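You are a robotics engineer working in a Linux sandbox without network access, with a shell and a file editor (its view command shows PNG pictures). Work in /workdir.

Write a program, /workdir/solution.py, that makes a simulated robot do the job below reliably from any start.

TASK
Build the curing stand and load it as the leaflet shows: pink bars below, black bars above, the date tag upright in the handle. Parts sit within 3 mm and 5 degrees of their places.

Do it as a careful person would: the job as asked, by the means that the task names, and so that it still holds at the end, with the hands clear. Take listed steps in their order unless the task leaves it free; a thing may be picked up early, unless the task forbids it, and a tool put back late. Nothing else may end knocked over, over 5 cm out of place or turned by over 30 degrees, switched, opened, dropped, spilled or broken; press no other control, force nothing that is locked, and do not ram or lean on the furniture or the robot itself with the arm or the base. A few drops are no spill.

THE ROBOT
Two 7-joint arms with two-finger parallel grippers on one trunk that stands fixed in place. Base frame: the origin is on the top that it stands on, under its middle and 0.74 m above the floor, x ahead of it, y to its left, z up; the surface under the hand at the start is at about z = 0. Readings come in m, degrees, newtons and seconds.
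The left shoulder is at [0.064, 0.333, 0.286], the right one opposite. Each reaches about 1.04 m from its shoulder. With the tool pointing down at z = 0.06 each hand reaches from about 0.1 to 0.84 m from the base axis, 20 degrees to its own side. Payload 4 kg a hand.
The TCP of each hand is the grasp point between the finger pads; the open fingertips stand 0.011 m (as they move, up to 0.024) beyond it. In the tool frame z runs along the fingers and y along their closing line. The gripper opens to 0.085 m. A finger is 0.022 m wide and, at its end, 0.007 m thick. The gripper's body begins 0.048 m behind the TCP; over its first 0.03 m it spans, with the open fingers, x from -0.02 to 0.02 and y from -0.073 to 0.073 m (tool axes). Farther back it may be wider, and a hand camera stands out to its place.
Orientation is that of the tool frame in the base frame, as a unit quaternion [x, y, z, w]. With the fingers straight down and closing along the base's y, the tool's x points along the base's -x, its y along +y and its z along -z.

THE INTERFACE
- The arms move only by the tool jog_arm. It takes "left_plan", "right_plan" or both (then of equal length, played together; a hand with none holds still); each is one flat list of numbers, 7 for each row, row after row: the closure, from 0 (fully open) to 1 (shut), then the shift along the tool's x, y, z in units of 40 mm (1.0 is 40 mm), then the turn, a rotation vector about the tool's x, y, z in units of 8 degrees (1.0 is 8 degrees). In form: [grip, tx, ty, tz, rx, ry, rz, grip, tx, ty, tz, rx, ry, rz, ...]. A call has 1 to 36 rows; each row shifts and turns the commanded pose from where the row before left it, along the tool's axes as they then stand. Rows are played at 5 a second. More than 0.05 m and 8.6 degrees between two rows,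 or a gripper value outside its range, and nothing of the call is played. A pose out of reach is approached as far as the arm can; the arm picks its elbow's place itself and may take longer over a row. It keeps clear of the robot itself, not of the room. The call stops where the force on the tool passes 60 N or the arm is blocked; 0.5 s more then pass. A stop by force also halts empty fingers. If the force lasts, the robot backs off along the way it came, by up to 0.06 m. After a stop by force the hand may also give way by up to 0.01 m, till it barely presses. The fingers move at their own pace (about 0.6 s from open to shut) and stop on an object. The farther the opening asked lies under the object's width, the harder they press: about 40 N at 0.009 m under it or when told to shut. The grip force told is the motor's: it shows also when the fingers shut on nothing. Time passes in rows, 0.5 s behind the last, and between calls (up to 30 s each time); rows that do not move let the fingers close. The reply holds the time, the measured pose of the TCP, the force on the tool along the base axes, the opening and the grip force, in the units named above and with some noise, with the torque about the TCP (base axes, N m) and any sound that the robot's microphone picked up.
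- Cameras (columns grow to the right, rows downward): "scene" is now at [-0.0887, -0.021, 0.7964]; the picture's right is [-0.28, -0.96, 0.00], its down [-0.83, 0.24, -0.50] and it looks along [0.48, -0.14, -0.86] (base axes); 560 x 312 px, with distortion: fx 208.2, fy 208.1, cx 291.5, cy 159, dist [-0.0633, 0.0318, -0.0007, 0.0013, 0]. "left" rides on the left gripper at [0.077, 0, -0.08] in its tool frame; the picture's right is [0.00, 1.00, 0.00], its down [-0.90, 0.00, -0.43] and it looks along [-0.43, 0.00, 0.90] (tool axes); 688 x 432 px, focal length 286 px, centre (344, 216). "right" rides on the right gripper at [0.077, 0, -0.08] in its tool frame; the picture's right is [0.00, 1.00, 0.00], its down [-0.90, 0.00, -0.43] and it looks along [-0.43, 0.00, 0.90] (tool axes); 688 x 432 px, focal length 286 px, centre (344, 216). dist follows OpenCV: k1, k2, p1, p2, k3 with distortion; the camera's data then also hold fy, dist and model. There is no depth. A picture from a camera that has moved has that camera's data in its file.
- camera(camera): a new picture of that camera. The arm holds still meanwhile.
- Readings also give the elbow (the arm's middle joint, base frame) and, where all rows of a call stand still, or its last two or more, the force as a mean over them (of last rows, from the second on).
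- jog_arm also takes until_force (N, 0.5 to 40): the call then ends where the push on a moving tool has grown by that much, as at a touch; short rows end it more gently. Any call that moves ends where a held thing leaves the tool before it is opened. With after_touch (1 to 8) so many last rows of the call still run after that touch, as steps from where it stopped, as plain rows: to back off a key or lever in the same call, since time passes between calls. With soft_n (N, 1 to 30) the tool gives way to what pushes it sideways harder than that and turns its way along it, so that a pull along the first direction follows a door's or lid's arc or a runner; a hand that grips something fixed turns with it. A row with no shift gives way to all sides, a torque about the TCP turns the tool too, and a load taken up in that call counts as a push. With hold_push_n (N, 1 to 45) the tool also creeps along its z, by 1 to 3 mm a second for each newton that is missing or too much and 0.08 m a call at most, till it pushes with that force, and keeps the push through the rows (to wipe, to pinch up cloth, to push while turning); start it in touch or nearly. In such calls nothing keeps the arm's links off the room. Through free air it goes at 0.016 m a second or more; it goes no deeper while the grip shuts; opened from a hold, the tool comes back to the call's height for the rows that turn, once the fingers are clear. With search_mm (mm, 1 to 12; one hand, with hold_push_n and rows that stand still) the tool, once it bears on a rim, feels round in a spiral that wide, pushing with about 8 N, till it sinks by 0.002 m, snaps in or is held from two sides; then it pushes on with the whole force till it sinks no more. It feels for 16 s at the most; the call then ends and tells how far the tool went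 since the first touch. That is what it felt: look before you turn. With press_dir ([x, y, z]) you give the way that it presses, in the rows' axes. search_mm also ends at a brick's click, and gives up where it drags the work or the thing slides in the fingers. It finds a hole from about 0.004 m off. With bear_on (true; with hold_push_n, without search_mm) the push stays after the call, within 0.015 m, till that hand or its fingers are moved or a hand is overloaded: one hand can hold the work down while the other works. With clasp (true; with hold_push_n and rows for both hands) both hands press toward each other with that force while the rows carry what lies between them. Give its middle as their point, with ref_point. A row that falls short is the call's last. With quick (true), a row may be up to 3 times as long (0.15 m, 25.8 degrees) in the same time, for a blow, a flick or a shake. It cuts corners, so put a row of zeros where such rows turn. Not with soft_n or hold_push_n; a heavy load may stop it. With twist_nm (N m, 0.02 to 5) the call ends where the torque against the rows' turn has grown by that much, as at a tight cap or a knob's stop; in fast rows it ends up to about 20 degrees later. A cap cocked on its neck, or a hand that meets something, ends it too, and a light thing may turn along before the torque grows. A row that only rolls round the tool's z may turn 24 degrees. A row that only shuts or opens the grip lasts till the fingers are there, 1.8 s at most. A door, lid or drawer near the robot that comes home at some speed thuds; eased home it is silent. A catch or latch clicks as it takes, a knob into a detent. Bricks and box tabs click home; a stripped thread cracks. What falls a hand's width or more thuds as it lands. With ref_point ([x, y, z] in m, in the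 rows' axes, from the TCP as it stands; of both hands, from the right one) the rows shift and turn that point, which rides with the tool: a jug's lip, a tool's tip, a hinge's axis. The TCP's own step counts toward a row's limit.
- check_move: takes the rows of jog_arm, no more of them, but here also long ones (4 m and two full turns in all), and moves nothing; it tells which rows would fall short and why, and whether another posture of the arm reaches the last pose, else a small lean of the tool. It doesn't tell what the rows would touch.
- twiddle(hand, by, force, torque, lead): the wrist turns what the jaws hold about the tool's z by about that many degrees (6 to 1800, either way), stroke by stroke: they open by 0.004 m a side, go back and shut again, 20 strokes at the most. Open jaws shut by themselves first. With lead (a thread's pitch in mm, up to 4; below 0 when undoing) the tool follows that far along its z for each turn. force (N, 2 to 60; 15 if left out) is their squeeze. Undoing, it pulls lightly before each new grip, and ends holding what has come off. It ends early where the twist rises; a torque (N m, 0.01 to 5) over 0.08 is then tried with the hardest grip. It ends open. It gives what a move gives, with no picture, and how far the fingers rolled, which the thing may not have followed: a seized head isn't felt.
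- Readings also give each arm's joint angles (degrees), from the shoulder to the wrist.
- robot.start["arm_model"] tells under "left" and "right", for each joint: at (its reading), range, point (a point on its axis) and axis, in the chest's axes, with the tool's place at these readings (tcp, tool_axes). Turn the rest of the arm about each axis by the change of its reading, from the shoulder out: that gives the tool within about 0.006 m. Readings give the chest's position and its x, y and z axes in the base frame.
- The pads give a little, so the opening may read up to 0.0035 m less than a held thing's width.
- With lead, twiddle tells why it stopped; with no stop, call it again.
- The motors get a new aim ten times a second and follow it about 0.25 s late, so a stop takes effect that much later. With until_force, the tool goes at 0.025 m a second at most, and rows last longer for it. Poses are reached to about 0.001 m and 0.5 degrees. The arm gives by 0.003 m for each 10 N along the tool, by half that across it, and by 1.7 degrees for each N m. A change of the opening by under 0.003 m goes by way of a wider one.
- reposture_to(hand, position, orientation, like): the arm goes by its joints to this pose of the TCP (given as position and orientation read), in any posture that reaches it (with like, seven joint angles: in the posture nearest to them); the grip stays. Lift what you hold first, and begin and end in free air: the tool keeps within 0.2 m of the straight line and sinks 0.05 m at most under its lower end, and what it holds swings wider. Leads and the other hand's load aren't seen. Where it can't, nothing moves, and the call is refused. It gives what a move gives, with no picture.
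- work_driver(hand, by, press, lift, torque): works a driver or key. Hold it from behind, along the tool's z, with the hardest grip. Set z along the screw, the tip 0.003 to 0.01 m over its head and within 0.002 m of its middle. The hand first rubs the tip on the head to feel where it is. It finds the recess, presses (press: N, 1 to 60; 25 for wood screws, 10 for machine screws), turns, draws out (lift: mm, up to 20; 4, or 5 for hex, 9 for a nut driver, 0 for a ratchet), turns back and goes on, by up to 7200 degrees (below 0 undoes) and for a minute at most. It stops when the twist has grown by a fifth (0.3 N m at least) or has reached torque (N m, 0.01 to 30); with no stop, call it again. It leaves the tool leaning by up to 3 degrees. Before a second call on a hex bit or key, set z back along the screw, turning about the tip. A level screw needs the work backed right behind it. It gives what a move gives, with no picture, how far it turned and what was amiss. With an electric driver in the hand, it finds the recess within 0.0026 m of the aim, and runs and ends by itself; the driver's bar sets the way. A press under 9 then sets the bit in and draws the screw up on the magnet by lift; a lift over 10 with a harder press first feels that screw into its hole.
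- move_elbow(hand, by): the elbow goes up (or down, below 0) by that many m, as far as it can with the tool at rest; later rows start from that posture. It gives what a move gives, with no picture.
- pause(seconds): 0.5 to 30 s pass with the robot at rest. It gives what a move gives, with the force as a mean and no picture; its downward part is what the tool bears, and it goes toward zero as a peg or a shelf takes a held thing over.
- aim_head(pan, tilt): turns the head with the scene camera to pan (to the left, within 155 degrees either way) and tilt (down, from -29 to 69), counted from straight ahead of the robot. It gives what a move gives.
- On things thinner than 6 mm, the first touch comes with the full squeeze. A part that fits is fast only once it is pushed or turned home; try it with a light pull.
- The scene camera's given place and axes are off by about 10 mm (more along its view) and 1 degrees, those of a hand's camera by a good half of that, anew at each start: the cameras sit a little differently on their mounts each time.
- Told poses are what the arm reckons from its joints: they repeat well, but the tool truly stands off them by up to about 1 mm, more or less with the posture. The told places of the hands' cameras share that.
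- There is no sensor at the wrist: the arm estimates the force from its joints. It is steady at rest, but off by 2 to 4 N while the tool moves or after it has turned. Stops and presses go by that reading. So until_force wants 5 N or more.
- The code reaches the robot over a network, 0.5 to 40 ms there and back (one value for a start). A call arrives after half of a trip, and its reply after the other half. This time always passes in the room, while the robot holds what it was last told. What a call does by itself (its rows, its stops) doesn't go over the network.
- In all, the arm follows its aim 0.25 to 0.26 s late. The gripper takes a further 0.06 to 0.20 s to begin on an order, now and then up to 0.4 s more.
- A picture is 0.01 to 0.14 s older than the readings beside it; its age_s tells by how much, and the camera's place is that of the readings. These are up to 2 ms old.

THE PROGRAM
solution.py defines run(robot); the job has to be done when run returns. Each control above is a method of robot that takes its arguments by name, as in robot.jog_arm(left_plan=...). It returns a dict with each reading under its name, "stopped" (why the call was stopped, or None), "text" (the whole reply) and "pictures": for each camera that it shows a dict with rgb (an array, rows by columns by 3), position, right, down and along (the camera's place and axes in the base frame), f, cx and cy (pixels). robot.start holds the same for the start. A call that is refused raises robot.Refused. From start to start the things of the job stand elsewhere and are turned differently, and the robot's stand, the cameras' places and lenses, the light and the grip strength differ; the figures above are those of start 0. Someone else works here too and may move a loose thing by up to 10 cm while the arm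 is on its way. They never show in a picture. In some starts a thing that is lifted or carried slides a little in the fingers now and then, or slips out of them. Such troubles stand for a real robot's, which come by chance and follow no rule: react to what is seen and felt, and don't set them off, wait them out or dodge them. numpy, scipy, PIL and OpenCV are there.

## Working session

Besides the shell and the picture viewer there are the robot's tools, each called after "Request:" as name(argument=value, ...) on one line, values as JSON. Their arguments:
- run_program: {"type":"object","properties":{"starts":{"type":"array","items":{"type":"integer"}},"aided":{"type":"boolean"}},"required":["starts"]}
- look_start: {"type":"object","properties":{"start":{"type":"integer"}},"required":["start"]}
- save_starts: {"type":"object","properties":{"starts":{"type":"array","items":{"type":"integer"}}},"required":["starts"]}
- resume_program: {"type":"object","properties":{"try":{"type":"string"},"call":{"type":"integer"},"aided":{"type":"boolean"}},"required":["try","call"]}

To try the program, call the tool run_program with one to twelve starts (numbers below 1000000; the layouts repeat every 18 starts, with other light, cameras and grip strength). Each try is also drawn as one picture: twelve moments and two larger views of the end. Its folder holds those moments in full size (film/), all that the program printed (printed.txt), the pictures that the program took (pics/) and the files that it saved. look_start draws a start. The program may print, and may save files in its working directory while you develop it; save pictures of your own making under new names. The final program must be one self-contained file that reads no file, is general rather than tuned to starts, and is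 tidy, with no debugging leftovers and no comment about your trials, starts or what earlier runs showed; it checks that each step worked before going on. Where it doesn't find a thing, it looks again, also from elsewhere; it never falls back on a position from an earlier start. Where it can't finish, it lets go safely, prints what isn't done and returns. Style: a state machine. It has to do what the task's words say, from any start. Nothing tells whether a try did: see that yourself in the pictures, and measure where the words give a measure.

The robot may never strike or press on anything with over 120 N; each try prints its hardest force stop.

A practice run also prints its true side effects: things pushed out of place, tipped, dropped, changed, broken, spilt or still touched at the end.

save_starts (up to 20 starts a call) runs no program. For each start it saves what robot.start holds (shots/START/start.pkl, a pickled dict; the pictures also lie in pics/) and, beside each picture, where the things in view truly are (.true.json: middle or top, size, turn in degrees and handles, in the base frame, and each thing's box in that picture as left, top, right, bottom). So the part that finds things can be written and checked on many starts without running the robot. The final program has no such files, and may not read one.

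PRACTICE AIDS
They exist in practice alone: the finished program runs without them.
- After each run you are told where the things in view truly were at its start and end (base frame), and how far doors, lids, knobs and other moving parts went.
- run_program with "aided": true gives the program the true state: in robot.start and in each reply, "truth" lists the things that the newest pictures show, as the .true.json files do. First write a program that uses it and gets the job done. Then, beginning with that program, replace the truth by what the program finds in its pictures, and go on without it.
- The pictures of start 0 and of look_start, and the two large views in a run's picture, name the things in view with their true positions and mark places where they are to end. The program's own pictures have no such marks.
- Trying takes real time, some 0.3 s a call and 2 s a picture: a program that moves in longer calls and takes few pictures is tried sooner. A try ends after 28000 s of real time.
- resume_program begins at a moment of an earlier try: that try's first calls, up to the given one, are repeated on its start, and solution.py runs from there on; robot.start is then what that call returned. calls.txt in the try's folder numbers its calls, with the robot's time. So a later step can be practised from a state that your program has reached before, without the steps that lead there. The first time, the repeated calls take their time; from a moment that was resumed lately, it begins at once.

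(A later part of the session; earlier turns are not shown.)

```bash
cd /workdir && cat src/05_parts.py
```

```text
# ------------------------------------------------------------------------------- the parts

@dataclass(eq=False)
class Grasp:
    """The tool's pose in a part's frame; `lean` is its angle off the part's upright axis."""
    tool: np.ndarray
    width: float
    lean: float
    cost: float


def grasps(width, spin, reach, leans, cost=0.0, offsets=(0.0,), backs=(0.0,), middle=0.0):
    """Grasps across `width`: the TCP lies on an ellipse, shifted sideways and drawn back."""
    return [Grasp(turn(z=spin) @ shift(reach[0] * np.sin(lean), 0, middle + reach[1] * np.cos(lean)) @ turn(y=lean)
                  @ shift(offset, 0, back) @ TOOL_DOWN, width, abs(lean),
                  cost + 1.5 * min(abs(lean), 0.8) + 25 * abs(offset) + 60 * back)
            for lean in DEG * np.unique([leans, np.negative(leans)]) for back in backs
            for offset in (offsets if abs(lean) < 35 * DEG else (0.0,))]


def tip_grasps(width, spin, leans, middles, depths, cost):
    """Grasps for a thin part that lies on the ground: the fingertips reach `depths` past its middle."""
    return [Grasp(turn(z=spin) @ shift(-depth * np.sign(lean), 0, middle) @ turn(y=lean)
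                  @ shift(0.011 * np.sign(np.round(np.sin(2 * lean), 3)), 0, tip_reach(width)) @ TOOL_DOWN,
                  width, abs(lean), cost + 45 * abs(middle - middles[0]) + 500 * abs(depth - depths[0]))
            for lean in DEG * np.unique([leans, np.negative(leans)]) for middle in middles for depth in depths]


@dataclass(eq=False)
class Shape:
    """A kind of part.

    `rests` lists how it can lie about: the half size and the height of the outline that it
    shows from above, and the poses over the ground that have this outline.  `steepest` is the
    greatest lean of a grasp with which it is put into its seat, and `push` the force for that.
    `lookalikes` are the turns that leave its box about the same, and `tint` tells how far its
    colour can be relied on.
    """
    name: str
    colour: str
    outline: object
    solids: np.ndarray
    rests: tuple = ()
    grasps: tuple = ()
    steepest: float = 31 * DEG
    push: float = 8.0
    symmetries: tuple = (np.eye(4), turn(z=np.pi))
    lookalikes: tuple = (np.eye(4),)
    tint: float = 0.6
    bright_top: bool = False

    def __post_init__(self):
        self.grasps = [grasp for grasp in self.grasps
                       if not overlap(place(grasp.tool, hand_points(grasp.width + 0.002)), 1.02 * self.solids)]

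    @property
    def screens(self):
        return self.solids[1:] if self.bright_top else self.solids[:0]

    @cached_property
    def points(self):
        return np.vstack([skin(solid, 0.008) for solid in self.solids])

    @cached_property
    def core(self):
        return skin(0.7 * self.solids[0] + 0.3 * self.solids[0].mean(0), 0.012)


def fixed(outline):
    return lambda eye, up: outline


QUARTER_TURNS = tuple(turn(y=k * np.pi / 2) for k in range(4))


def lying_flat(half):
    return ((half[0] + half[2]) / 2,) * 2, 2 * half[1], [
        shift(z=half[1]) @ turn(x=np.pi / 2) @ quarter for quarter in QUARTER_TURNS]


def bar_shape(colour):
    standing = [shift(z=BAR_HALF[2]), shift(z=BAR_HALF[2]) @ turn(x=np.pi),
                shift(z=BAR_HALF[0]) @ turn(y=np.pi / 2), shift(z=BAR_HALF[0]) @ turn(y=-np.pi / 2)]
    return Shape(
        f"{colour} bar", colour, fixed(bar_outline()), np.array([box(-BAR_HALF, BAR_HALF)]),
        ((BAR_HALF[:2], 2 * BAR_HALF[2] - WAVE_HEIGHT / 2, standing), lying_flat(BAR_HALF)),
        grasps(2 * BAR_HALF[1], 0, (0.028, 0.0345), (0, 15, 30, 45, 60, 90, 120, 135, 180),
               offsets=np.arange(-4, 5) * 0.006, backs=(0, 0.008))
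        + grasps(2 * BAR_HALF[0], np.pi / 2, (0.010, 0.025), (0, 15, 30, 180), cost=1.0, backs=(0, 0.004))
        + [grasp for middle in (0.012, 0.0, 0.022, -0.012, 0.031, -0.022, -0.031) for grasp in grasps(
            2 * BAR_HALF[0], np.pi / 2, (0.010, 0), (45, 60, 75, 90, 105, 120, 135),
            cost=1.0 + 20 * abs(middle - 0.012), backs=(0.002,), middle=middle)],
        lookalikes=QUARTER_TURNS)


POST_HALF = POST_BODY / 2 + PEG_LENGTH
PINK_BAR, BLACK_BAR = bar_shape("pink"), bar_shape("black")
POST = Shape(
    "post", "wood", post_outline,
    np.array([slab((0, 0), (POST_RADIUS,) * 2, -POST_BODY / 2, POST_BODY / 2),
              slab((0, 0), (PEG_RADIUS,) * 2, -POST_HALF, POST_HALF)]),
    (((POST_BODY / 2, POST_RADIUS), POST_RADIUS, [shift(z=POST_RADIUS) @ turn(y=np.pi / 2)]),),
    grasps(2 * POST_RADIUS, 0, (0, 0), (0, 10, 20, 30, 40), middle=0.042)
    + tip_grasps(2 * POST_RADIUS, 0, (45, 60, 75, 90), (0.025, 0.040, 0.005, -0.020, -0.040), (0.007, 0.0045), 2.3),
    steepest=91 * DEG, push=14.0,
    symmetries=tuple(turn(x=end) @ turn(z=k * np.pi / 6) for end in (0, np.pi) for k in range(12)))
TAG = Shape(
    "date tag", "pale", fixed(tag_outline()), np.array([box(-TAG_HALF, TAG_HALF)]), (lying_flat(TAG_HALF),),
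    grasps(2 * TAG_HALF[0], np.pi / 2, (0.011, 0.011), (0, 15, 30, 45, 60), middle=0.0125, backs=(0, 0.004))
    + grasps(2 * TAG_HALF[0], np.pi / 2, (0.011, 0.011), (135, 150, 180), middle=-0.0125, cost=1.0)
    + tip_grasps(2 * TAG_HALF[0], np.pi / 2, (45, 60, 75, 90, 105, 120, 135), (0.014, 0.0), (0.004, 0.0008), 1.6)
    + [replace(grasp, tool=quarter @ grasp.tool, lean=np.pi / 2) for quarter in QUARTER_TURNS[1::2]
       for grasp in grasps(2 * TAG_HALF[2], np.pi / 2, (0.011, 0.011), (0, 30, 45), middle=0.015, cost=1.0)],
    steepest=46 * DEG, lookalikes=QUARTER_TURNS, tint=0.0)
LOWER_DECK = Shape(
    "lower deck", "wood", fixed(deck_outline(False)), np.array([slab((0, 0), DECK_HALF, -LOWER_THICK, 0)]),
    bright_top=True)
UPPER_DECK = Shape(
    "upper deck", "pale", fixed(deck_outline(True)),
    np.array([slab((0, 0), DECK_HALF, -UPPER_THICK, 0), slab((0, 0), HANDLE_HALF, 0, HANDLE_TOP)]),
    ((DECK_HALF, UPPER_THICK, [shift(z=UPPER_THICK)]),),
    grasps(2 * HANDLE_HALF[1], 0, (0.02, 0.0), (0, 15, 30), middle=0.032), push=14.0, bright_top=True)
LEAFLET = Shape(
    "leaflet", "pale", fixed(leaflet_outline()),
    np.array([box((0, -LEAFLET_HALF_WIDTH, 0), (0.2, LEAFLET_HALF_WIDTH, LEAFLET_TOP))
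              + np.outer(np.arange(8) % 2, (LEAFLET_LEAN, 0, 0))]))


def fixture_solids(site, leaflet):
    """Board, cradle, racks, leaflet and wall, and the robot's own columns."""
    solids = [slab(BOARD_MIDDLE, BOARD_HALF, 0, BOARD_TOP), slab((0, 0), DECK_HALF, 0, LOWER_TOP),
              slab(TAG_RACK, TAG_RACK_HALF, 0, TAG_RACK_TOP), box((TABLE_X[1], -1, 0), (TABLE_X[1] + 0.3, 1, 1))]
    solids += [slab((0, 0), half, 0, CRADLE_TOP) for half in CRADLE_HALVES]
    solids += [slab(rack, POST_RACK_HALF, 0, RACK_TOP) for rack in POST_RACKS]
    return carry(site, np.array(solids)) + carry(leaflet, LEAFLET.solids) + [slab(*column) for column in ROBOT_COLUMNS]


def calibrate(views, site):
    """The camera's mount and the site frame that make all views of the lower deck agree."""
    guess, spread = site @ shift(z=LOWER_TOP), (0.012, 0.012, 0.004, 0.015, 0.015, 0.03)
    scales = (1, 0.6, 0.35, 0.2, 0.1)
    guess = best_of(fit(LOWER_DECK, guess @ shift(*offset), spread, views[:1], scales=scales)
                    for offset in product((-0.02, 0, 0.02), repeat=2)).pose
    marks = deck_outline(False)[::5, 0]
    sightings = []
    for view in views:
        found = fit(LOWER_DECK, guess, spread, [view], scales=scales)
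        if found.support > 0.65 and found.count > 110:
            pixels = view.project(place(found.pose, marks))
            seen = view.read(view.free, pixels) > 0
            sightings.append((view, marks[seen], pixels[seen]))
    if len(sightings) < 3:
        raise Setback("the lower deck does not show well enough")

    def unpack(x):
        return CAMERA_MOUNT @ nudge(np.eye(4), x[:6]), shift(x[6], x[7]) @ turn(z=x[8])

    def misses(x):
        mount, frame = unpack(x)
        return np.concatenate([100 * x[:6], *[
            (view.project(place(view.pose @ inv(view.tool @ mount) @ frame @ shift(z=LOWER_TOP), points)) - pixels).ravel()
            for view, points, pixels in sightings]])

    result = least_squares(misses, np.r_[np.zeros(6), guess[:2, 3], heading(guess)], x_scale=0.01, loss="soft_l1")
    if np.median(np.abs(result.fun)) > 1.0:
        raise Setback("the views of the lower deck do not agree")
    return unpack(result.x)


def propose(shape, views, ground, low, high):
    """Likely poses of a part between two corners, best first: level outlines of its size and colour."""
    cell = 0.002
    xs, ys = np.arange(low[0], high[0], cell), np.arange(low[1], high[1], cell)
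    floor = np.c_[grid(xs, ys), ground.height(grid(xs, ys), 0.01)].reshape(len(xs), -1, 3)
    proposals = []
    for half, height, poses in shape.rests:
        edges = sum(view.edge_plan(floor + height * UP) for view in views)
        edges = cv2.GaussianBlur(edges, (0, 0), 1.2)[::2, ::2]
        cosine, sine = np.moveaxis(edges[..., :2] / (edges[..., 2:] + 0.15), -1, 0)
        colours = sum(view.colour_plan(floor[::2, ::2] + min(height, 0.025) * UP, shape.colour) for view in views)
        colour = colours[..., 0] / (colours[..., 1] + 0.15)
        reach = int(norm(half) / cell / 2) + 2
        offsets = 2 * cell * np.arange(-reach, reach + 1)
        yaws = np.arange(0, np.pi / (2 if half[0] == half[1] else 1), 0.005 / max(half))
        scores = []
        for yaw in yaws:
            local = (grid(offsets, offsets) @ turn(z=yaw)[:2, :2]).reshape(len(offsets), -1, 2)
            within = np.abs(local) < half
            inside = within.all(-1) / within.all(-1).sum()
            aligned = np.cos(2 * yaw) * cosine + np.sin(2 * yaw) * sine
            outline = 1.0
            for axis, side in product((0, 1), (1, -1)):
                line = np.exp(-0.5 * ((local[..., axis] - side * half[axis]) / 0.0025) ** 2) * within[..., 1 - axis]
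                response = cv2.filter2D(aligned, -1, (1 - 2 * axis) * line / line.sum())
                outline *= (np.maximum(response, 0) + 0.02) ** (0.5 * half[1 - axis] / sum(half))
            waves = np.maximum(cv2.filter2D(aligned, -1, inside), 0) if height > BAR_HALF[2] else 0
            scores.append((outline + 0.7 * waves) * cv2.filter2D(colour, -1, inside))
        best, turns = np.max(scores, 0), np.argmax(scores, 0)
        best *= floor[::2, ::2, 2] < 0.16
        for row, column in zip(*np.nonzero((best == cv2.dilate(best, np.ones((7, 7)))) & (best > 0.02))):
            base = shift(*floor[2 * row, 2 * column]) @ turn(z=yaws[turns[row, column]])
            proposals.append((best[row, column], [base @ pose for pose in poses]))
    return sorted(proposals, key=lambda proposal: -proposal[0])


DIRECTIONS = 8
BOX_EDGES = np.array([(corner, corner + bit) for bit in (4, 2, 1) for corner in range(8) if not corner & bit])


def direction_of(lines):
    """Which of the directions each line between two pixels comes nearest to."""
    along = lines[..., 1, :] - lines[..., 0, :]
    return np.round(np.arctan2(along[..., 1], along[..., 0]) * DIRECTIONS / np.pi).astype(np.intp) % DIRECTIONS


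class Clues:
    """Signs of a lost part in one view: its colour, and the edges that no known solid accounts for."""

    def __init__(self, shape, view, solids):
        self.view, self.solids, self.corners, self.near = view, solids, shape.solids[0], None
        self.colour = 1 - shape.tint + shape.tint * view.likeness(shape.colour)
        (xx, yy, xy), self.edges = slope_products(np.log(view.image + 20)), []
        for angle in np.arange(DIRECTIONS) * 2 * np.pi / DIRECTIONS:
            aligned = 1.6 * ((xx - yy) * np.cos(angle) - 2 * xy * np.sin(angle)) - 0.6 * (xx + yy)
            self.edges.append((255 * view.free * np.maximum(aligned, 0) / (xx + yy + 0.03 ** 2)).astype(np.uint8))
        for line in view.project(np.array(solids))[:, BOX_EDGES].reshape(-1, 2, 2):
            for direction in (direction_of(line) + np.arange(-1, 2)) % DIRECTIONS:
                cv2.line(self.edges[direction], *np.round(line).astype(int).tolist(), 0, 5)

    def sees(self, points):
        seen = self.view.read(self.view.free, self.view.project(points)) > 0
        seen[seen] = ~hidden(self.view.pose[:3, 3], points[seen], self.solids)
        return seen

    def density(self, points):
        crowd = cv2.GaussianBlur(np.max(self.edges, 0) * self.colour, (0, 0), 12)
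        return self.view.read(crowd, self.view.project(points))

    def widen(self, reach):
        """Let each edge count over some pixels around it; where edges crowd, they count less."""
        near = [cv2.GaussianBlur(cv2.dilate(edges, np.ones((reach, reach))), (0, 0), reach / 2) for edges in self.edges]
        self.near = np.array([cv2.subtract(level, cv2.blur(level, (41, 41)) // 2) for level in near])

    def judge(self, poses):
        """For each pose of the part: how well its silhouette and colour show, and how much of it is in view."""
        view, middle = self.view, self.corners.mean(0)
        eye = np.einsum("nij,ni->nj", poses[:, :3, :3], view.pose[:3, 3] - poses[:, :3, 3]) - middle
        outward = self.corners[BOX_EDGES].mean(1) - middle
        on_rim = (eye[:, None] * outward > outward ** 2 + 1e-12).sum(-1) == 1
        pixels = view.project(place(poses, self.corners)).astype(np.float32)
        lines, shares = pixels[:, BOX_EDGES], np.float32([[0.12], [0.37], [0.63], [0.88]])
        rows, columns = view.indices(view.free, lines[:, :, :1] * (1 - shares) + lines[:, :, 1:] * shares)
        weights = np.sqrt(norm(lines[:, :, 1] - lines[:, :, 0], axis=-1)) * on_rim
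        weights = view.free[rows, columns] * (weights / (4 * weights.sum(1, keepdims=True) + 1e-9))[..., None]
        edges = (weights * self.near[direction_of(lines)[..., None], rows, columns]).sum((1, 2))
        colour = view.read(self.colour, 0.55 * pixels + 0.45 * pixels.mean(1, keepdims=True)).mean(1)
        trust = np.minimum(0.35 / norm(eye, axis=1), 1) ** 2
        return trust * edges * colour, trust * weights.sum((1, 2))


def scatter(shape, clues, ground, low, high, random, count=80000):
    """Random poses of a part that touch the ground, most of them where the clues crowd."""
    spots = grid(span(low[0], high[0], 0.006), span(low[1], high[1], 0.006))
    spots = np.c_[spots, np.minimum(ground.height(spots), 0.24) + 0.015]
    seen = np.array([clue.sees(spots) for clue in clues])
    odds = ((seen * np.sqrt([clue.density(spots) for clue in clues])).sum(0) / (seen.sum(0) + 0.7)) ** 5 + 1e-9
    tilts = random.uniform(-np.pi / 4, np.pi / 4, (count, 2)) * (random.random((count, 2)) < (0.6, 0.25))
    faces = np.array([np.roll(np.eye(3), k, 0) for k in range(1 if shape is UPPER_DECK else 3)])
    poses = np.tile(np.eye(4), (count, 1, 1))
    poses[:, :3, :3] = (Rotation.from_euler("ZXY", np.c_[random.uniform(0, 2 * np.pi, count), tilts]).as_matrix()
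                        @ faces[random.integers(len(faces), size=count)])
    poses[:, :3, 3] = spots[random.choice(len(spots), count, p=odds / odds.sum())]
    points = place(poses, skin(shape.solids[0], 0.04))
    poses[:, 2, 3] += (ground.height(points) - points[..., 2]).max(1)
    return poses


def tumbled(shape, views, solids, low, high):
    """Likely poses of a part that may lie or lean anyhow, best first: random ones, bred to fit the clues."""
    random, clues = np.random.default_rng(len(views)), [Clues(shape, view, solids) for view in views]
    broods = scatter(shape, clues, Relief(solids), low, high, random)[:, None]
    size = norm(np.ptp(shape.solids[0], axis=0)) / 3
    for reach, kept, young, step in ((7, 1500, 12, 0.005), (7, 500, 24, 0.004), (7, 200, 40, 0.003),
                                     (5, 80, 60, 0.002), (3, 40, 80, 0.001), (3, 12, 1, 0.0)):
        sums = np.zeros((2, *broods.shape[:2]))
        for clue in clues:
            clue.widen(reach)
            seen = np.nonzero(clue.sees(broods[:, 0, :3, 3]))[0]
            for batch in np.array_split(seen, len(seen) // 4000 + 1):
                sums[:, batch] += np.reshape(clue.judge(broods[batch].reshape(-1, 4, 4)), sums[:, batch].shape)
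        scores = sums[0] / (sums[1] + 0.7)
        best = broods[np.arange(len(broods)), scores.argmax(1)][np.argsort(-scores.max(1))]
        firsts = np.sort(np.unique(np.round(best[:, :3, 3] / 0.008), axis=0, return_index=True)[1])[:kept]
        broods = np.repeat(best[firsts, None], young, 1)
        steps = random.normal(size=(len(firsts), young, 6)) * step * (np.arange(young) > 0)[:, None]
        turns = Rotation.from_rotvec(steps[..., 3:].reshape(-1, 3) / size).as_matrix().reshape(-1, young, 3, 3)
        broods[..., :3, :3], broods[..., :3, 3] = turns @ broods[..., :3, :3], broods[..., :3, 3] + steps[..., :3]
    return broods[:, 0]


def visible_share(shape, pose, view, solids):
    points = place(pose, shape.points[::3])
    return np.mean((view.read(view.free, view.project(points)) > 0) & ~hidden(view.pose[:3, 3], points, solids))


def colour_share(shape, pose, views, solids):
    """How much of a part's visible inside has its colour."""
    points = place(pose, shape.core)
    shares = [np.zeros(1)]
    for view in facing(views, pose[:3, 3]):
        pixels = view.project(points)
        seen = (view.read(view.free, pixels) > 0) & ~hidden(view.pose[:3, 3], points, solids)
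        shares.append(view.read(view.likeness(shape.colour), pixels[seen]))
    return np.concatenate(shares).mean()


def facing(views, point, count=6):
    """The nearest of the views that have a point in the picture."""
    views = [view for view in views if view.read(view.free, view.project(point))]
    return sorted(views, key=lambda view: norm(view.pose[:3, 3] - point))[:count]


def laid_down(shape, pose, solids):
    """The pose of a tag or post, made to lie on the ground if it nearly does; pictures tell heights too roughly."""
    if shape is TAG:
        up, height, feet = pose[:3, 1] * np.sign(pose[2, 1]), TAG_HALF[1], shape.core
    else:
        up, height, feet = unit(UP - pose[2, 2] * pose[:3, 2]), POST_RADIUS, shape.core * UP
    drop = Relief(solids).height(place(pose, feet)).max() + height - pose[2, 3]
    return nudge(pose, np.r_[drop * UP, np.cross(up, UP)]) if up[2] > np.cos(3 * DEG) and abs(drop) < 0.003 else pose


def measure(shape, guesses, spread, views, solids):
    """The best fit from several guesses, in the views that show the place best."""
    views = facing(views, guesses[0][:3, 3])
    found = best_of(fit(shape, guess, spread, views, solids) for guess in guesses) if views else Fit(guesses[0])
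    return replace(found, pose=laid_down(shape, found.pose, solids)) if shape in (TAG, POST) else found


# ------------------------------------------------------------------------------- the world

SURE, DOUBTFUL = 0.52, 0.40
ROUGH, CLOSE = (0.005, 0.005, 0.004, 0.06, 0.06, 0.1), (0.003, 0.003, 0.0015, 0.02, 0.02, 0.04)
TUMBLED = (0.006, 0.006, 0.006, 0.13, 0.13, 0.13)
IN_HAND, DECK_PLAY = (0.004, 0.0004, 0.004, 0.008, 0.07, 0.008), (0.0015, 0.0015, 0.001, 0.004, 0.004, 0.008)


@dataclass(eq=False)
class Part:
    """A part, where it was last seen, how far it was pushed since, and the seat of the stand that it sits in."""
    shape: Shape
    pose: np.ndarray
    lost: bool = True
    seat: object = None
    pushed: np.ndarray = field(default_factory=lambda: np.zeros(3))


@dataclass(eq=False)
class Seat:
    """A place for a part, in the frame of a deck; the part sinks `depth` into it."""
    shape: Shape
    host: Part
    offset: np.ndarray
    depth: float

    @property
    def pose(self):
        return self.host.pose @ self.offset

    def miss(self, pose):
        """Distance and angle by which a part at this pose is off the seat."""
        if self.shape is POST:
            return norm(pose[:3, 3] - self.pose[:3, 3]), np.arccos(min(1.0, abs(pose[:3, 2] @ self.pose[:3, 2])))
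        return min((gap(pose @ symmetry, self.pose) for symmetry in self.shape.symmetries), key=lambda miss: miss[1])

    def holds(self, pose, within=0.0029):
        """Whether a part sits right.  The tag can lean in its slot, which shows best at its top."""
        distance, angle = self.miss(pose)
        leaning = self.shape is TAG and abs((inv(self.pose) @ pose @ shift(z=TAG_HALF[2]))[1, 3]) > 0.6 * within
        return distance < within and angle < 3 * DEG and not leaning


class World:
    """What is known of the fixture and the parts."""

    def __init__(self, site, views=()):
        self.site, self.leaflet = site, site @ shift(LEAFLET_FOOT)
        if views:
            found = best_of(fit(LEAFLET, self.leaflet @ shift(y=y), (0.004, 0.01, 0.001, 0.003, 0.003, 0.02), views)
                            for y in (0, 0.025, -0.025))
            self.leaflet = found.pose if found.support > 0.3 else self.leaflet
        self.fixtures = fixture_solids(site, self.leaflet)
        self.lower, self.upper = Part(LOWER_DECK, site @ shift(z=LOWER_TOP), False), Part(UPPER_DECK, site)
        self.parts = [self.upper, *[Part(shape, site) for shape in (TAG, *4 * (POST, PINK_BAR, BLACK_BAR))]]
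        lower, upper, sunk = self.lower, self.upper, BAR_HALF[2] - POCKET_DEPTH
        self.seats = [
            *[Seat(PINK_BAR, lower, shift(0, y, sunk), POCKET_DEPTH) for y in POCKETS],
            *[Seat(POST, lower, shift(*hole, POST_BODY / 2), PEG_LENGTH) for hole in HOLES],
            Seat(UPPER_DECK, lower, shift(z=POST_BODY + UPPER_THICK), PEG_LENGTH),
            *[Seat(BLACK_BAR, upper, shift(0, y, sunk), POCKET_DEPTH) for y in POCKETS],
            Seat(TAG, upper, shift(z=HANDLE_TOP - SLOT_DEPTH + TAG_HALF[2]), SLOT_DEPTH)]
        self.racks = [
            *[Seat(POST, lower, shift(x, y + side * POST_PITCH / 2, RACK_TOP + POST_BODY / 2 - LOWER_TOP), PEG_LENGTH)
              for x, y in POST_RACKS for side in (1, -1)],
            Seat(TAG, lower, shift(*TAG_RACK, TAG_RACK_FLOOR + TAG_HALF[2] - LOWER_TOP) @ turn(z=np.pi / 2),
                 TAG_RACK_TOP - TAG_RACK_FLOOR)]
        corners = place(site, box((TABLE_X[0], TABLE_Y[0], 0), (TABLE_X[1], TABLE_Y[1], 0)))
        self.table, self.examined = (corners.min(0), corners.max(0)), []

    def known(self, without=()):
        return [part for part in self.parts if not part.lost and part not in without]

    def part_solids(self, without=()):
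        return [solid for part in self.known(without) for solid in carry(part.pose, part.shape.solids)]

    def solids(self, without=()):
        return self.fixtures + self.part_solids(without)

    def screens(self, part, without=()):
        """The solids that may hide a part's edges."""
        return (self.part_solids if part is self.lower else self.solids)([part, *without])

    def lost(self):
        return [part for part in self.parts if part.lost]

    def empty_seats(self):
        return [seat for seat in self.seats if all(part.seat is not seat for part in self.parts)]

    def next_seats(self):
        """The empty seats of the step that is due."""
        return [seat for seat in self.empty_seats() if seat.shape is self.empty_seats()[0].shape]

    def due(self):
        """The loose parts that the step that is due can use."""
        return [part for part in self.known() if part.shape is self.next_seats()[0].shape and not part.seat]

    def settle(self, part, pose):
        """Note where a part was seen, and whether it sits in a seat whose turn has come."""
        part.pose, part.lost, part.seat, part.pushed = pose, False, None, np.zeros(3)
        seats = [seat for seat in self.empty_seats() if seat.shape is part.shape
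                 and (seat.host is self.lower or self.upper.seat)]
        part.seat = next((seat for seat in seats if seat.holds(pose)), None)

    def recognise(self, shape, found):
        """Take a fit for the lost part of its kind that was last seen nearest to it."""
        lost = [part for part in self.lost() if part.shape is shape]
        self.settle(min(lost, key=lambda part: gap(part.pose, found.pose)[0]), found.pose)

    def lost_shapes(self):
        return [shape for shape in (UPPER_DECK, POST, TAG, PINK_BAR, BLACK_BAR)
                if any(part.shape is shape for part in self.lost())]

    def weigh(self, shape, guesses, spread, views):
        """A fit for a lost part, with less support if it lacks the colour, floats or lies within other things."""
        solids = self.solids()
        if overlap(place(guesses[0], shape.core), solids) > 0.4:
            return Fit(guesses[0])
        found = measure(shape, guesses, spread, views, solids)
        if shape.tint and (spread is not CLOSE or shape in (PINK_BAR, BLACK_BAR)):
            found.support *= min(1.0, colour_share(shape, found.pose, views, solids) / 0.4)
        points = place(found.pose, shape.points)
        grounded = points[:, 2].min() > -0.006 and not Relief(solids).clear(points, 0.004, 0.006)
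        found.support *= grounded and found.count > 25 and overlap(place(found.pose, shape.core), solids) < 0.3
        return found

    def locate(self, views):
        """Look for the lost parts in racks and seats, where they last were, and for bars and deck on level ground."""
        for shape in self.lost_shapes():
            for guesses, spread in self.candidates(shape, views):
                found = self.weigh(shape, guesses, spread, views)
                if found.support > SURE:
                    self.recognise(shape, found)
                if shape not in self.lost_shapes():
                    break

    def candidates(self, shape, views):
        for seat in self.racks + self.empty_seats():
            if seat.shape is shape and not seat.host.lost and (seat.host is self.lower or self.upper.seat):
                if shape is not UPPER_DECK or sum(part.shape is POST and bool(part.seat) for part in self.parts) == 4:
                    yield [seat.pose], CLOSE
        for part in self.lost():
            if part.shape is shape:
                shares = np.linspace(1, 0, int(norm(part.pushed) / 0.008) + 1)
                yield [shift(*share * part.pushed) @ part.pose for share in shares], ROUGH
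        if shape not in (POST, TAG):
            plate = [] if self.upper.lost else carry(self.upper.pose, UPPER_DECK.solids[:1])
            for _, guesses in propose(shape, views, Relief(self.fixtures[:2] + plate), *self.table)[:24]:
                yield guesses, ROUGH

    def suspect(self, shape, views):
        """The likeliest pose of a lost part that may have tumbled, or None; new places come first."""
        def merit(found):
            return (found.support - 0.1 * sum(gap(pose, found.pose)[0] < 0.012 for pose in self.examined)
                    - 0.15 * (len(self.showing(Part(shape, found.pose), views, 0.5)) < 2))

        found = max((self.weigh(shape, pose @ np.array(shape.lookalikes), TUMBLED, views)
                     for pose in tumbled(shape, views, self.solids(), *self.table)), key=merit)
        return found.pose if merit(found) > DOUBTFUL else None

    def brink(self, points):
        """From 0 to 1, how near points are to the table's edge, over which a part could fall."""
        x, y, _ = place(inv(self.site), points).T
        return np.maximum(1 - np.min([x - TABLE_X[0], y - TABLE_Y[0], TABLE_Y[1] - y], 0) / 0.25, 0)

    def peril(self, points):
        """From 0 to 1, how hard a part would be to get back from under each point; worst is behind the stand."""
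        x, y, _ = place(inv(self.site), points).T
        across = np.interp(x, (-0.11, -0.05, 0.0, 0.06, 0.14, 0.2), (0, 0.4, 0.5, 1, 1, 0.7))
        return np.maximum(across * np.interp(np.abs(y), (0.17, 0.29), (1, 0)), self.brink(points) ** 2)

    def on_stand(self, part):
        return (np.abs((inv(self.site) @ part.pose)[:2, 3]) < DECK_HALF).all()

    def uncovered(self, parts):
        """Those of the parts that are not shut in under the upper deck, nor that deck under its load."""
        loaded = any(self.on_stand(part) and part.pose[2, 3] > self.upper.pose[2, 3] for part in self.parts)
        return [part for part in parts if not (self.upper.seat and part.seat and part.seat.host is self.lower)
                or (part is self.upper and not loaded)]

    def showing(self, part, views, share):
        """The near views in which at least this share of a part can be seen."""
        solids = self.screens(part)
        return [view for view in facing(views, part.pose[:3, 3]) if norm(part.pose[:3, 3] - view.pose[:3, 3]) < 0.5
                and visible_share(part.shape, part.pose, view, solids) > share]

    def refresh(self, views, parts):
        """Check those of the parts that new pictures show well, and follow the ones that have moved."""
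        for part in self.uncovered(parts):
            showing = self.showing(part, views, 0.6)
            if showing and not (part is self.upper and part.seat):
                found = measure(part.shape, [part.pose], CLOSE, showing, self.screens(part))
                if found.support < DOUBTFUL:
                    part.lost, part.seat = True, None
                elif found.support > SURE and gap(found.pose, part.pose)[0] > 0.004:
                    self.settle(part, found.pose)

    def audit(self, views):
        """Measure the decks and all that is on the stand anew; a part may have caught on a rim."""
        for deck in (self.lower, self.upper):
            found = fit(deck.shape, deck.pose, DECK_PLAY, facing(views, deck.pose[:3, 3]), self.screens(deck))
            if found.support > SURE and not (deck is self.lower and self.upper.seat):
                deck.pose = found.pose
        for part in self.uncovered(self.known()):
            if self.on_stand(part):
                tilts = [part.pose @ turn(y=angle) for angle in (0, 5 * DEG, -5 * DEG)]
                found = measure(part.shape, tilts, ROUGH, views, self.screens(part))
                part.lost, part.seat = True, None
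                if found.support > DOUBTFUL:
                    self.settle(part, found.pose)
```

```bash
cd /workdir && cat src/08_job.py
```

```text
# ------------------------------------------------------------------------------- the job

class State(Enum):
    PREPARE = auto()
    SURVEY = auto()
    SEARCH = auto()
    EXAMINE = auto()
    CHOOSE = auto()
    MAKE_ROOM = auto()
    DRAG = auto()
    APPROACH = auto()
    GRASP = auto()
    CARRY = auto()
    ALIGN = auto()
    INSERT = auto()
    RELEASE = auto()
    CHECK = auto()
    INSPECT = auto()
    RECOVER = auto()
    REROUTE = auto()
    FINISH = auto()
    DONE = auto()


# Camera stations of the left arm in the site frame: x, y, z and heading; the right arm mirrors them.
OVERVIEWS = ((-0.06, 0.52, 0.36, 45), (0.07, 0.38, 0.36, 0), (-0.02, 0.30, 0.36, -90), (-0.12, 0.20, 0.36, 0))
CLOSE_UPS = ((-0.01, 0.0, 0.20, 0), (-0.03, 0.01, 0.20, -90), (-0.03, 0.04, 0.20, 70))
# How far under a part's width the fingers are told to close, and how far an arm gives outward as it pushes down.
SQUEEZE, SPLAY = 0.011, 0.0004
# Where to feel for an opening that a part has missed, along and across the fingers.
FEELERS = ((0, 0), (0, 0), (-0.0011, 0), (0.0011, 0), (0, 0.001), (0, -0.001), (-0.0024, 0), (0.0024, 0))
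# A part that lies lower than this is taken with the fingertips on the ground, which a light force tells.
THIN, TOUCH = 0.006, 7.0
MOST_SETBACKS, MOST_SHIFTS, FEW_SEARCHES, MOST_SEARCHES = 30, 8, 3, 12


class Job:
    """The state machine.  Each state is a method that returns the next state."""

    def __init__(self, robot):
        self.robot, self.readings = robot, dict(robot.start)
        self.arms = [Arm(robot, side, self.readings) for side in ("left", "right")]
        self.arm = self.world = self.part = self.move = self.pull = self.held = self.goal = None
        self.failures, self.views, self.stuck = Counter(), [], []
        self.setbacks = self.searches = self.misses = self.reroutes = 0
        self.surveyed = False

    def run(self, state=State.PREPARE):
        while state is not State.DONE:
            try:
                state = getattr(self, state.name.lower())()
            except (Setback, self.robot.Refused) as setback:
                print(f"{state.name.lower()}: {setback}")
                self.setbacks += 1
                if state is State.FINISH:
                    return
                state = State.RECOVER if self.setbacks < MOST_SETBACKS else State.FINISH

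    # moving about

    def airspace(self):
        return self.arm.airspace(self.world, None if self.held is None else self.part)

    def load(self):
        return empty_hand() if self.held is None else full_hand(self.part.shape, self.move.grasp.width, self.held)

    def above(self, tool, relief, margin):
        """The lowest pose at or straight above a tool pose that is clear of the relief."""
        return shift(z=relief.rise(place(tool, self.load()), margin)) @ tool

    def way(self, goal):
        """Legs that lead straight up, across to above the goal, and down as far as the air is surely free."""
        def price(route):
            cost, tools = route
            return cost + (0.0 if self.held is None else 0.02 * self.world.peril(tools[:, :3, 3]).sum())

        relief = self.airspace()
        for margin in (0.016, 0.008, 0.002):
            routes = list(self.arm.routes(self.arm.aim, goal, relief, self.load(), margin))
            if routes:
                _, across = min(routes, key=price)
                return across[:1], across[1:], [self.above(goal, relief, margin)]
        return None

    def travel(self, goal):
        legs = self.way(goal)
        if not legs:
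            raise Setback(f"the {self.arm.side} arm finds no way")
        self.arm.follow(*legs)
        self.arm.raise_elbow()
        self.mind_grip()

    def park(self):
        self.travel(self.arm.home())
        if self.arm.tangled():
            self.arm.reposture(self.arm.home())

    def use(self, arm):
        """Park the working arm unless it is this one."""
        if self.arm not in (None, arm):
            self.park()
        self.arm = arm

    def gripping(self):
        width = self.move.grasp.width
        return abs(self.arm.width() - width) < min(0.005, 0.6 * width)

    def mind_grip(self):
        if self.held is not None and not self.gripping():
            raise Setback(f"the {self.part.shape.name} has slipped out of the fingers")

    # looking

    def look_from(self, stations, sway=0.0, lift=0.0):
        """Pictures from stations in the site frame, all turned by `sway` and raised by `lift`."""
        side = self.arm.outward
        return self.look_with([self.world.site @ shift(x, side * y, z + lift) @ turn(z=side * yaw * DEG + sway) @ TOOL_DOWN
                               for x, y, z, yaw in stations])

    def look_around(self, point, height, sway=0.0):
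        """Pictures of a point from three sides, with the tool at a height over the table."""
        azimuth, radius = self.arm.polar(shift(*point) @ TOOL_DOWN)[:2]
        azimuth, radius = np.clip(azimuth, -100 * DEG, 100 * DEG), np.clip(radius, 0.25, 0.58)
        return self.look_with([self.arm.from_polar(azimuth, radius, height, 0, 0, roll + sway) for roll in (-1.8, 0, 1.8)])

    def handiest(self, point):
        """The arms, the one that is better placed for a point first."""
        return sorted(self.arms, key=lambda arm: abs(norm(arm.shoulder[:2] - point[:2]) - 0.38) + 0.1 * (arm is not self.arm))

    def look_with(self, tools):
        """Pictures with the tool at those of the poses that the arm can get to."""
        views = []
        for tool in map(self.arm.leaned, tools):
            if self.way(tool):
                self.travel(tool)
                views.append(self.arm.look())
        return views

    def look_at(self, tool, pose):
        """A picture of the part at a pose, with open fingers, from above and behind a grasp."""
        arm, relief, solids = self.arm, self.airspace(), self.world.screens(self.part)

        def merit(station):
            view = View(arm.picture, station @ arm.mount, station)
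            return (min(visible_share(self.part.shape, pose, view, solids), 0.8) - 2 * norm(station[:3, 3] - tool[:3, 3])
                    - (arm.slack(station) < 0) - 5 * (self.way(station) is None))

        self.travel(max((self.above(shift(z=0.045) @ tool @ shift(z=-back), relief, 0.002)
                         for back in (0, 0.04, 0.08, 0.12)), key=merit))
        if arm.closure:
            arm.set_opening(FULL_OPENING)
        return arm.look()

    def measure_host(self, view, pose):
        """Measure the deck of the present seat anew, beside the part at a pose."""
        host = self.move.seat.host
        solids = self.world.screens(host, [self.part]) + carry(pose, self.part.shape.solids)
        found = fit(host.shape, host.pose, DECK_PLAY, [view], solids)
        if found.support > SURE and found.count > 40:
            host.pose = found.pose

    def measure_held(self, view):
        """Measure how the part sits in the fingers; returns whether it shows well enough."""
        shape, solids = self.part.shape, self.world.screens(self.part)

        def best_from(guesses, **options):
            return best_of(fit(shape, view.tool @ held, IN_HAND, [view], solids, view.tool[:3, :3], **options)
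                           for held in guesses)

        found = best_from([self.held, inv(self.move.grasp.tool)], scales=())
        slides = [shift(x, 0, z) @ turn(y=tilt) @ self.held
                  for x, z, tilt in product((-0.008, 0.008), (-0.002, 0.01), (-0.15, 0, 0.15))]
        slid = best_from([self.held] + (slides if found.support < SURE else []))
        if slid.support > max(SURE, found.support + 0.07):
            found = slid
        if found.support > DOUBTFUL:
            self.held = inv(view.tool) @ found.pose
        return found.support > DOUBTFUL or found.count < 25

    def sight(self):
        """The tool pose that seats the held part, from one picture of both the part and the deck."""
        view = self.arm.look()
        self.measure_held(view)
        self.measure_host(view, view.tool @ self.held)
        return self.move.seat.pose @ inv(self.held)

    def adopt(self, moves):
        """Take on the cheapest of the moves that exist; returns whether there was one."""
        self.move = min(filter(None, moves), key=lambda move: move.cost + 0.7 * (move.arm is not self.arm), default=None)
        self.part = self.move.part if self.move else self.part
        return self.move is not None

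    def plan_for(self, parts):
        """Take on the best move that brings one of the parts toward a seat, with the fewest regrasps."""
        planners = [Planner(self.world, self.arms, part, self.failures) for part in parts]
        return any(self.adopt(planner.toward_seat(stages) for planner in planners) for stages in range(3))

    def blockers(self, wanted):
        """The fewest of the loose parts near some poses that have to go for a stuck part to reach a seat."""
        def nearness(part):
            return min(gap(part.pose, pose)[0] for pose in wanted)

        near = sorted((part for part in self.world.known(self.stuck) if not part.seat and nearness(part) < 0.22), key=nearness)
        for without in [[part] for part in near[:5]] + [near[:count] for count in range(2, len(near) + 1)]:
            planners = [Planner(self.world, self.arms, part, self.failures, without) for part in self.stuck]
            if any(planner.toward_seat(stages) for stages in range(3) for planner in planners):
                return without
        return []

    # states

    def prepare(self):
        for arm in self.arms:
            arm.withdraw()
        for arm in self.arms:
            arm.reposture(arm.home())
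        for pan, tilt in ((0, 62), (20, 55), (-20, 55)):
            self.robot.aim_head(pan=pan, tilt=tilt)
            picture = self.robot.camera(camera="scene")["pictures"]["scene"]
            score, site = find_site(View(picture, camera_pose(picture)))
            if score > 0.7:
                self.world = World(site)
                return State.SURVEY
        raise Setback("the board with the lower deck is not in sight")

    def survey(self):
        views = []
        for arm in self.arms:
            self.use(arm)
            sway = 0.3 * np.sin(2 * self.setbacks)
            overviews, close_ups = self.look_from(OVERVIEWS, sway), self.look_from(CLOSE_UPS, sway)
            arm.mount, site = calibrate(close_ups + overviews, self.world.site)
            views += [view.remounted(arm.mount) for view in overviews + close_ups]
            self.world = World(site, views)
        self.world.locate(views)
        self.surveyed = True
        return State.CHOOSE

    def search(self):
        """Look for the lost parts: where the first was last seen, then over both halves of the table."""
        world, (lap, stage) = self.world, divmod(self.searches, 3)
        spot, sway = world.lost()[0].pose[:3, 3] + 0.7 * world.lost()[0].pushed, 0.6 * np.sin(2 * lap)
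        self.searches += 1
        if stage == 0:
            self.use(self.handiest(spot)[0])
            self.views, seen = [], self.look_around(spot, 0.25, sway)
        else:
            self.use(self.handiest(spot)[0] if stage == 1 else next(arm for arm in self.arms if arm is not self.arm))
            seen = self.look_from(OVERVIEWS, sway)
        self.views += seen
        world.refresh(seen, world.known())
        if self.views:
            world.locate(self.views)
        return State.EXAMINE if world.lost() and self.views else State.CHOOSE

    def examine(self):
        """Take a close look wherever the pictures hint at a lost part that has tumbled."""
        world = self.world
        for shape in [part.shape for part in world.lost()]:
            pose = world.suspect(shape, self.views)
            if pose is not None:
                self.use(self.handiest(pose[:3, 3])[0])
                views = self.look_around(pose[:3, 3], pose[2, 3] + 0.14, 0.3)
                found = world.weigh(shape, pose @ np.array(shape.lookalikes), TUMBLED, views)
                if found.support > SURE:
                    world.recognise(shape, found)
                else:
                    world.examined.append(pose)
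                world.refresh(views, world.known())
                self.views += views
        return State.CHOOSE

    def choose(self):
        world, self.move = self.world, None
        seats = world.next_seats()
        if not seats:
            return State.FINISH
        loose = world.due()
        if world.lost() and self.searches < (FEW_SEARCHES if loose else MOST_SEARCHES):
            return State.SEARCH
        fallen = [part for part in loose if self.failures[part] and self.failures[part, State.MAKE_ROOM] < MOST_SHIFTS]
        self.stuck = fallen or loose
        if self.plan_for(self.stuck):
            return State.APPROACH
        if any(self.failures[part, State.MAKE_ROOM] < MOST_SHIFTS for part in self.stuck):
            return State.MAKE_ROOM
        print(f"a {seats[0].shape.name} " + ("cannot be taken to its place" if loose else "is nowhere to be seen"))
        return State.FINISH

    def make_room(self):
        """Clear away what blocks the parts that are stuck; a part that cannot be taken is dragged."""
        world = self.world
        wanted = [thing.pose for thing in self.stuck + world.next_seats()]
        self.failures.update((part, State.MAKE_ROOM) for part in self.stuck)
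        for part in self.blockers(wanted) + self.stuck:
            planner = Planner(world, self.arms, part, self.failures)
            if (part in world.due() and part not in self.stuck and self.plan_for([part])
                    or self.adopt([planner.aside(planner.picks(part.pose), wanted, 0.15)])):
                return State.APPROACH
            self.part, self.pull = part, planner.drag()
            if self.pull:
                return State.DRAG
        self.failures.update({(part, State.MAKE_ROOM): MOST_SHIFTS for part in self.stuck})
        return State.CHOOSE

    def drag(self):
        """Shift a part with the shut fingertips; afterwards it has to be found anew."""
        arm, part, tool, way = self.pull.arm, self.part, self.pull.tool, self.pull.way
        self.use(arm)
        self.travel(tool)
        part.lost, self.searches = True, 0
        arm.set_opening(0.0)
        arm.follow([shift(z=0.015) @ tool], stride=0.02)
        touched = arm.lower(shift(z=-0.014 * self.pull.on_top) @ tool, 0.002, TOUCH)
        if bool(touched) != self.pull.on_top:
            raise Setback(f"the fingertips did not come to bear on the {part.shape.name}")
        if touched:
            arm.rub(way, TOUCH)
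        else:
            arm.jog(arm.rows([[shift(*way) @ tool]], 0.005), until_force=2 * TOUCH)
        part.pushed = (arm.aim - tool)[:3, 3] * (1, 1, 0)
        arm.follow([shift(z=0.04) @ arm.aim], stride=0.01)
        self.travel(arm.aim)
        arm.set_opening(FULL_OPENING)
        return State.CHOOSE

    def approach(self):
        world, part, move = self.world, self.part, self.move
        self.use(move.arm)
        view = self.look_at(move.start @ move.grasp.tool, move.start)
        found = measure(part.shape, [move.start], CLOSE, [view], world.screens(part))
        if found.support < SURE:
            raise Setback(f"the {part.shape.name} is not where it was")
        distance, angle = gap(move.start, found.pose)
        part.pose = move.start = found.pose
        world.refresh([view], [other for other in world.known([part]) if not other.seat])
        if world.lost() and self.searches < FEW_SEARCHES or distance > 0.004 or angle > 4 * DEG:
            return State.CHOOSE
        return State.GRASP

    def grasp(self):
        arm, part, move = self.arm, self.part, self.move
        tool, relief = move.start @ move.grasp.tool, Relief(self.world.solids([part]))
        opening = max((round(min(tight_opening(move.grasp) + extra, FULL_OPENING), 4) for extra in (0, 0.004, 0.008, 0.014)),
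                      key=lambda width: min(relief.room(hand_in_place(tool[None], width))[0], 0.006) + 0.3 * width)
        tips, slant = place(tool, np.vstack(finger_solids(opening)))[:, 2].min(), way_out(tool)
        depth = max(place(move.start, part.shape.points)[:, 2].max() - tips, 0.0) + 0.008
        entry = shift(*slant * depth / slant[2]) @ tool
        self.travel(entry)
        arm.set_opening(opening)
        arm.follow([entry], stride=0.02)
        if arm.lower(tool, 0.005, 12, slant=slant):
            raise Setback(f"the fingers met something on their way to the {part.shape.name}")
        if np.ptp(place(move.start, part.shape.points)[:, 2]) < THIN:
            arm.set_opening(tight_opening(move.grasp))
            arm.lower(shift(z=-THIN) @ tool, 0.0015, TOUCH)
        arm.set_opening(move.grasp.width - SQUEEZE)
        self.held, part.seat, self.reroutes = inv(move.grasp.tool), None, 0
        if not self.gripping() or not (self.measure_held(arm.look()) or self.failures[part] > 1):
            arm.set_opening(opening)
            raise Setback(f"the fingers did not get hold of the {part.shape.name}")
        arm.follow([shift(z=0.03) @ arm.aim], stride=0.008)
        self.mind_grip()
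        return State.CARRY

    def carry(self):
        seat = self.move.seat
        self.travel(shift(z=seat.depth + 0.025) @ seat.pose @ inv(self.held))
        self.misses = 0
        return State.ALIGN

    def align(self):
        arm, seat = self.arm, self.move.seat
        goal = self.sight()
        if not np.isfinite(awkwardness(arm, goal[None], self.move.grasp, Relief(self.world.solids([self.part])))[0]):
            raise Setback(f"the {self.part.shape.name} has slid too far in the fingers")
        near = shift(z=seat.depth + 0.012) @ goal
        arm.follow([make_pose(near[:3, :3], np.r_[near[:2, 3], arm.aim[2, 3]])], [near], stride=0.02)
        self.mind_grip()
        goal = self.sight()
        along, across = FEELERS[self.misses]
        inward = unit((arm.shoulder - goal[:3, 3]) * (1, 1, 0))
        self.goal = shift(*along * np.cross(goal[:3, 1], UP) + across * goal[:3, 1] + SPLAY * inward) @ goal
        return State.INSERT

    def insert(self):
        arm, seat, push = self.arm, self.move.seat, self.part.shape.push
        beyond = 0.002 + 0.0003 * push
        halts = beyond + seat.depth + np.array([0.008, 0.005, 0.002] if seat.depth else [0.005])
        arm.lower(shift(z=-beyond) @ self.goal, 0.0025, push, halts)
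        self.mind_grip()
        if arm.tool()[2, 3] - self.goal[2, 3] < 0.003:
            view = arm.look()
            self.measure_held(view)
            if not seat.depth or seat.holds(view.tool @ self.held, within=0.005):
                return State.RELEASE
        arm.follow([shift(z=seat.depth + 0.02) @ self.goal], stride=0.008)
        self.misses += 1
        if self.misses == (len(FEELERS) if seat.depth else 2):
            raise Setback(f"the {self.part.shape.name} does not go into its place")
        return State.ALIGN

    def release(self):
        arm, part, move = self.arm, self.part, self.move
        arm.set_opening(tight_opening(move.grasp))
        self.held, part.pose = None, move.seat.pose
        arm.follow([shift(z=0.04) @ arm.aim], stride=0.01)
        return State.CHECK

    def check(self):
        world, part = self.world, self.part
        view = self.look_at(part.pose @ self.move.grasp.tool, part.pose)
        self.measure_host(view, part.pose)
        found = measure(part.shape, [self.move.seat.pose], CLOSE, [view], world.screens(part))
        if found.support < SURE:
            raise Setback(f"the {part.shape.name} is not where it was put")
        world.settle(part, found.pose)
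        world.refresh([view], world.known([part]))
        self.searches = 0
        more_to_come = any(seat.shape is part.shape for seat in world.empty_seats())
        return State.CHOOSE if more_to_come and (part.seat or not self.move.seat.depth) else State.INSPECT

    def inspect(self):
        """Look the stand over from several sides; what does not sit right is put in anew."""
        self.move = None
        self.world.audit(self.look_from(CLOSE_UPS, lift=0.11 if self.world.upper.pose[2, 3] > POST_BODY else 0.02))
        return State.CHOOSE

    def recover(self):
        if self.world is None:
            return State.PREPARE
        arm, part, move = self.arm, self.part, self.move
        if move:
            self.failures.update([part, (part, move.arm, move.grasp)])
            if self.held is not None and not self.gripping():
                part.pose, self.held = arm.tool() @ self.held, None
            if self.held is None:
                part.lost, part.seat, self.move, self.searches = True, None, None, 0
        arm.aim = arm.tool()
        arm.follow([self.above(arm.aim, self.airspace(), 0.002)], stride=0.02)
        if arm.tangled():
            arm.withdraw()
            arm.reposture(arm.home())
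        if self.held is not None:
            return State.REROUTE
        arm.set_opening(FULL_OPENING)
        return State.CHOOSE if self.surveyed else State.SURVEY

    def reroute(self):
        """Find another place for the part in the hand: a seat at first, then somewhere to take it anew."""
        world, part, move = self.world, self.part, self.move
        self.reroutes += 1
        planner = Planner(world, self.arms, part, self.failures)
        grasp = replace(move.grasp, tool=inv(self.held))
        picks, seats = [replace(move, grasp=grasp, start=move.arm.aim @ self.held)], world.next_seats()
        if self.reroutes == 1 and part.shape is seats[0].shape and grasp.lean < part.shape.steepest:
            others = [seat for seat in planner.variants(seats) if gap(seat.pose, move.seat.pose)[0] > 0.03]
            self.move = planner.first_passable(planner.deliveries(picks, others)) or move
        if self.move is move and self.reroutes < 4:
            self.move = planner.aside(picks, [move.seat.pose], 0.03) or move
        if self.move is not move:
            return State.CARRY
        self.put_down()
        raise Setback(f"had to put the {part.shape.name} down")

    def put_down(self):
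        """Lower the held part onto open ground, or else where the hand is, and let go of it."""
        arm, part = self.arm, self.part
        spots = Planner(self.world, self.arms, part, self.failures).spots(part.shape.rests[-1][2][0])[::12]
        for spot in sorted(spots, key=lambda spot: norm(spot.pose[:3, 3] - arm.aim[:3, 3])):
            goal = shift(*(spot.pose - arm.aim @ self.held)[:2, 3]) @ arm.aim
            if self.way(goal):
                self.travel(goal)
                break
        arm.lower(shift(z=-0.005 - place(arm.aim, self.load())[:, 2].min()) @ arm.aim, 0.004, 8)
        arm.set_opening(tight_opening(self.move.grasp))

    def finish(self):
        if self.held is not None and self.gripping():
            self.put_down()
        self.held = None
        missing = Counter(seat.shape.name for seat in self.world.empty_seats()) if self.world else {}
        print("not in place: " + ", ".join(f"{count} x {name}" for name, count in missing.items()) if missing else "done")
        if self.arm:
            self.park()
        return State.DONE


def run(robot):
    Job(robot).run()
```

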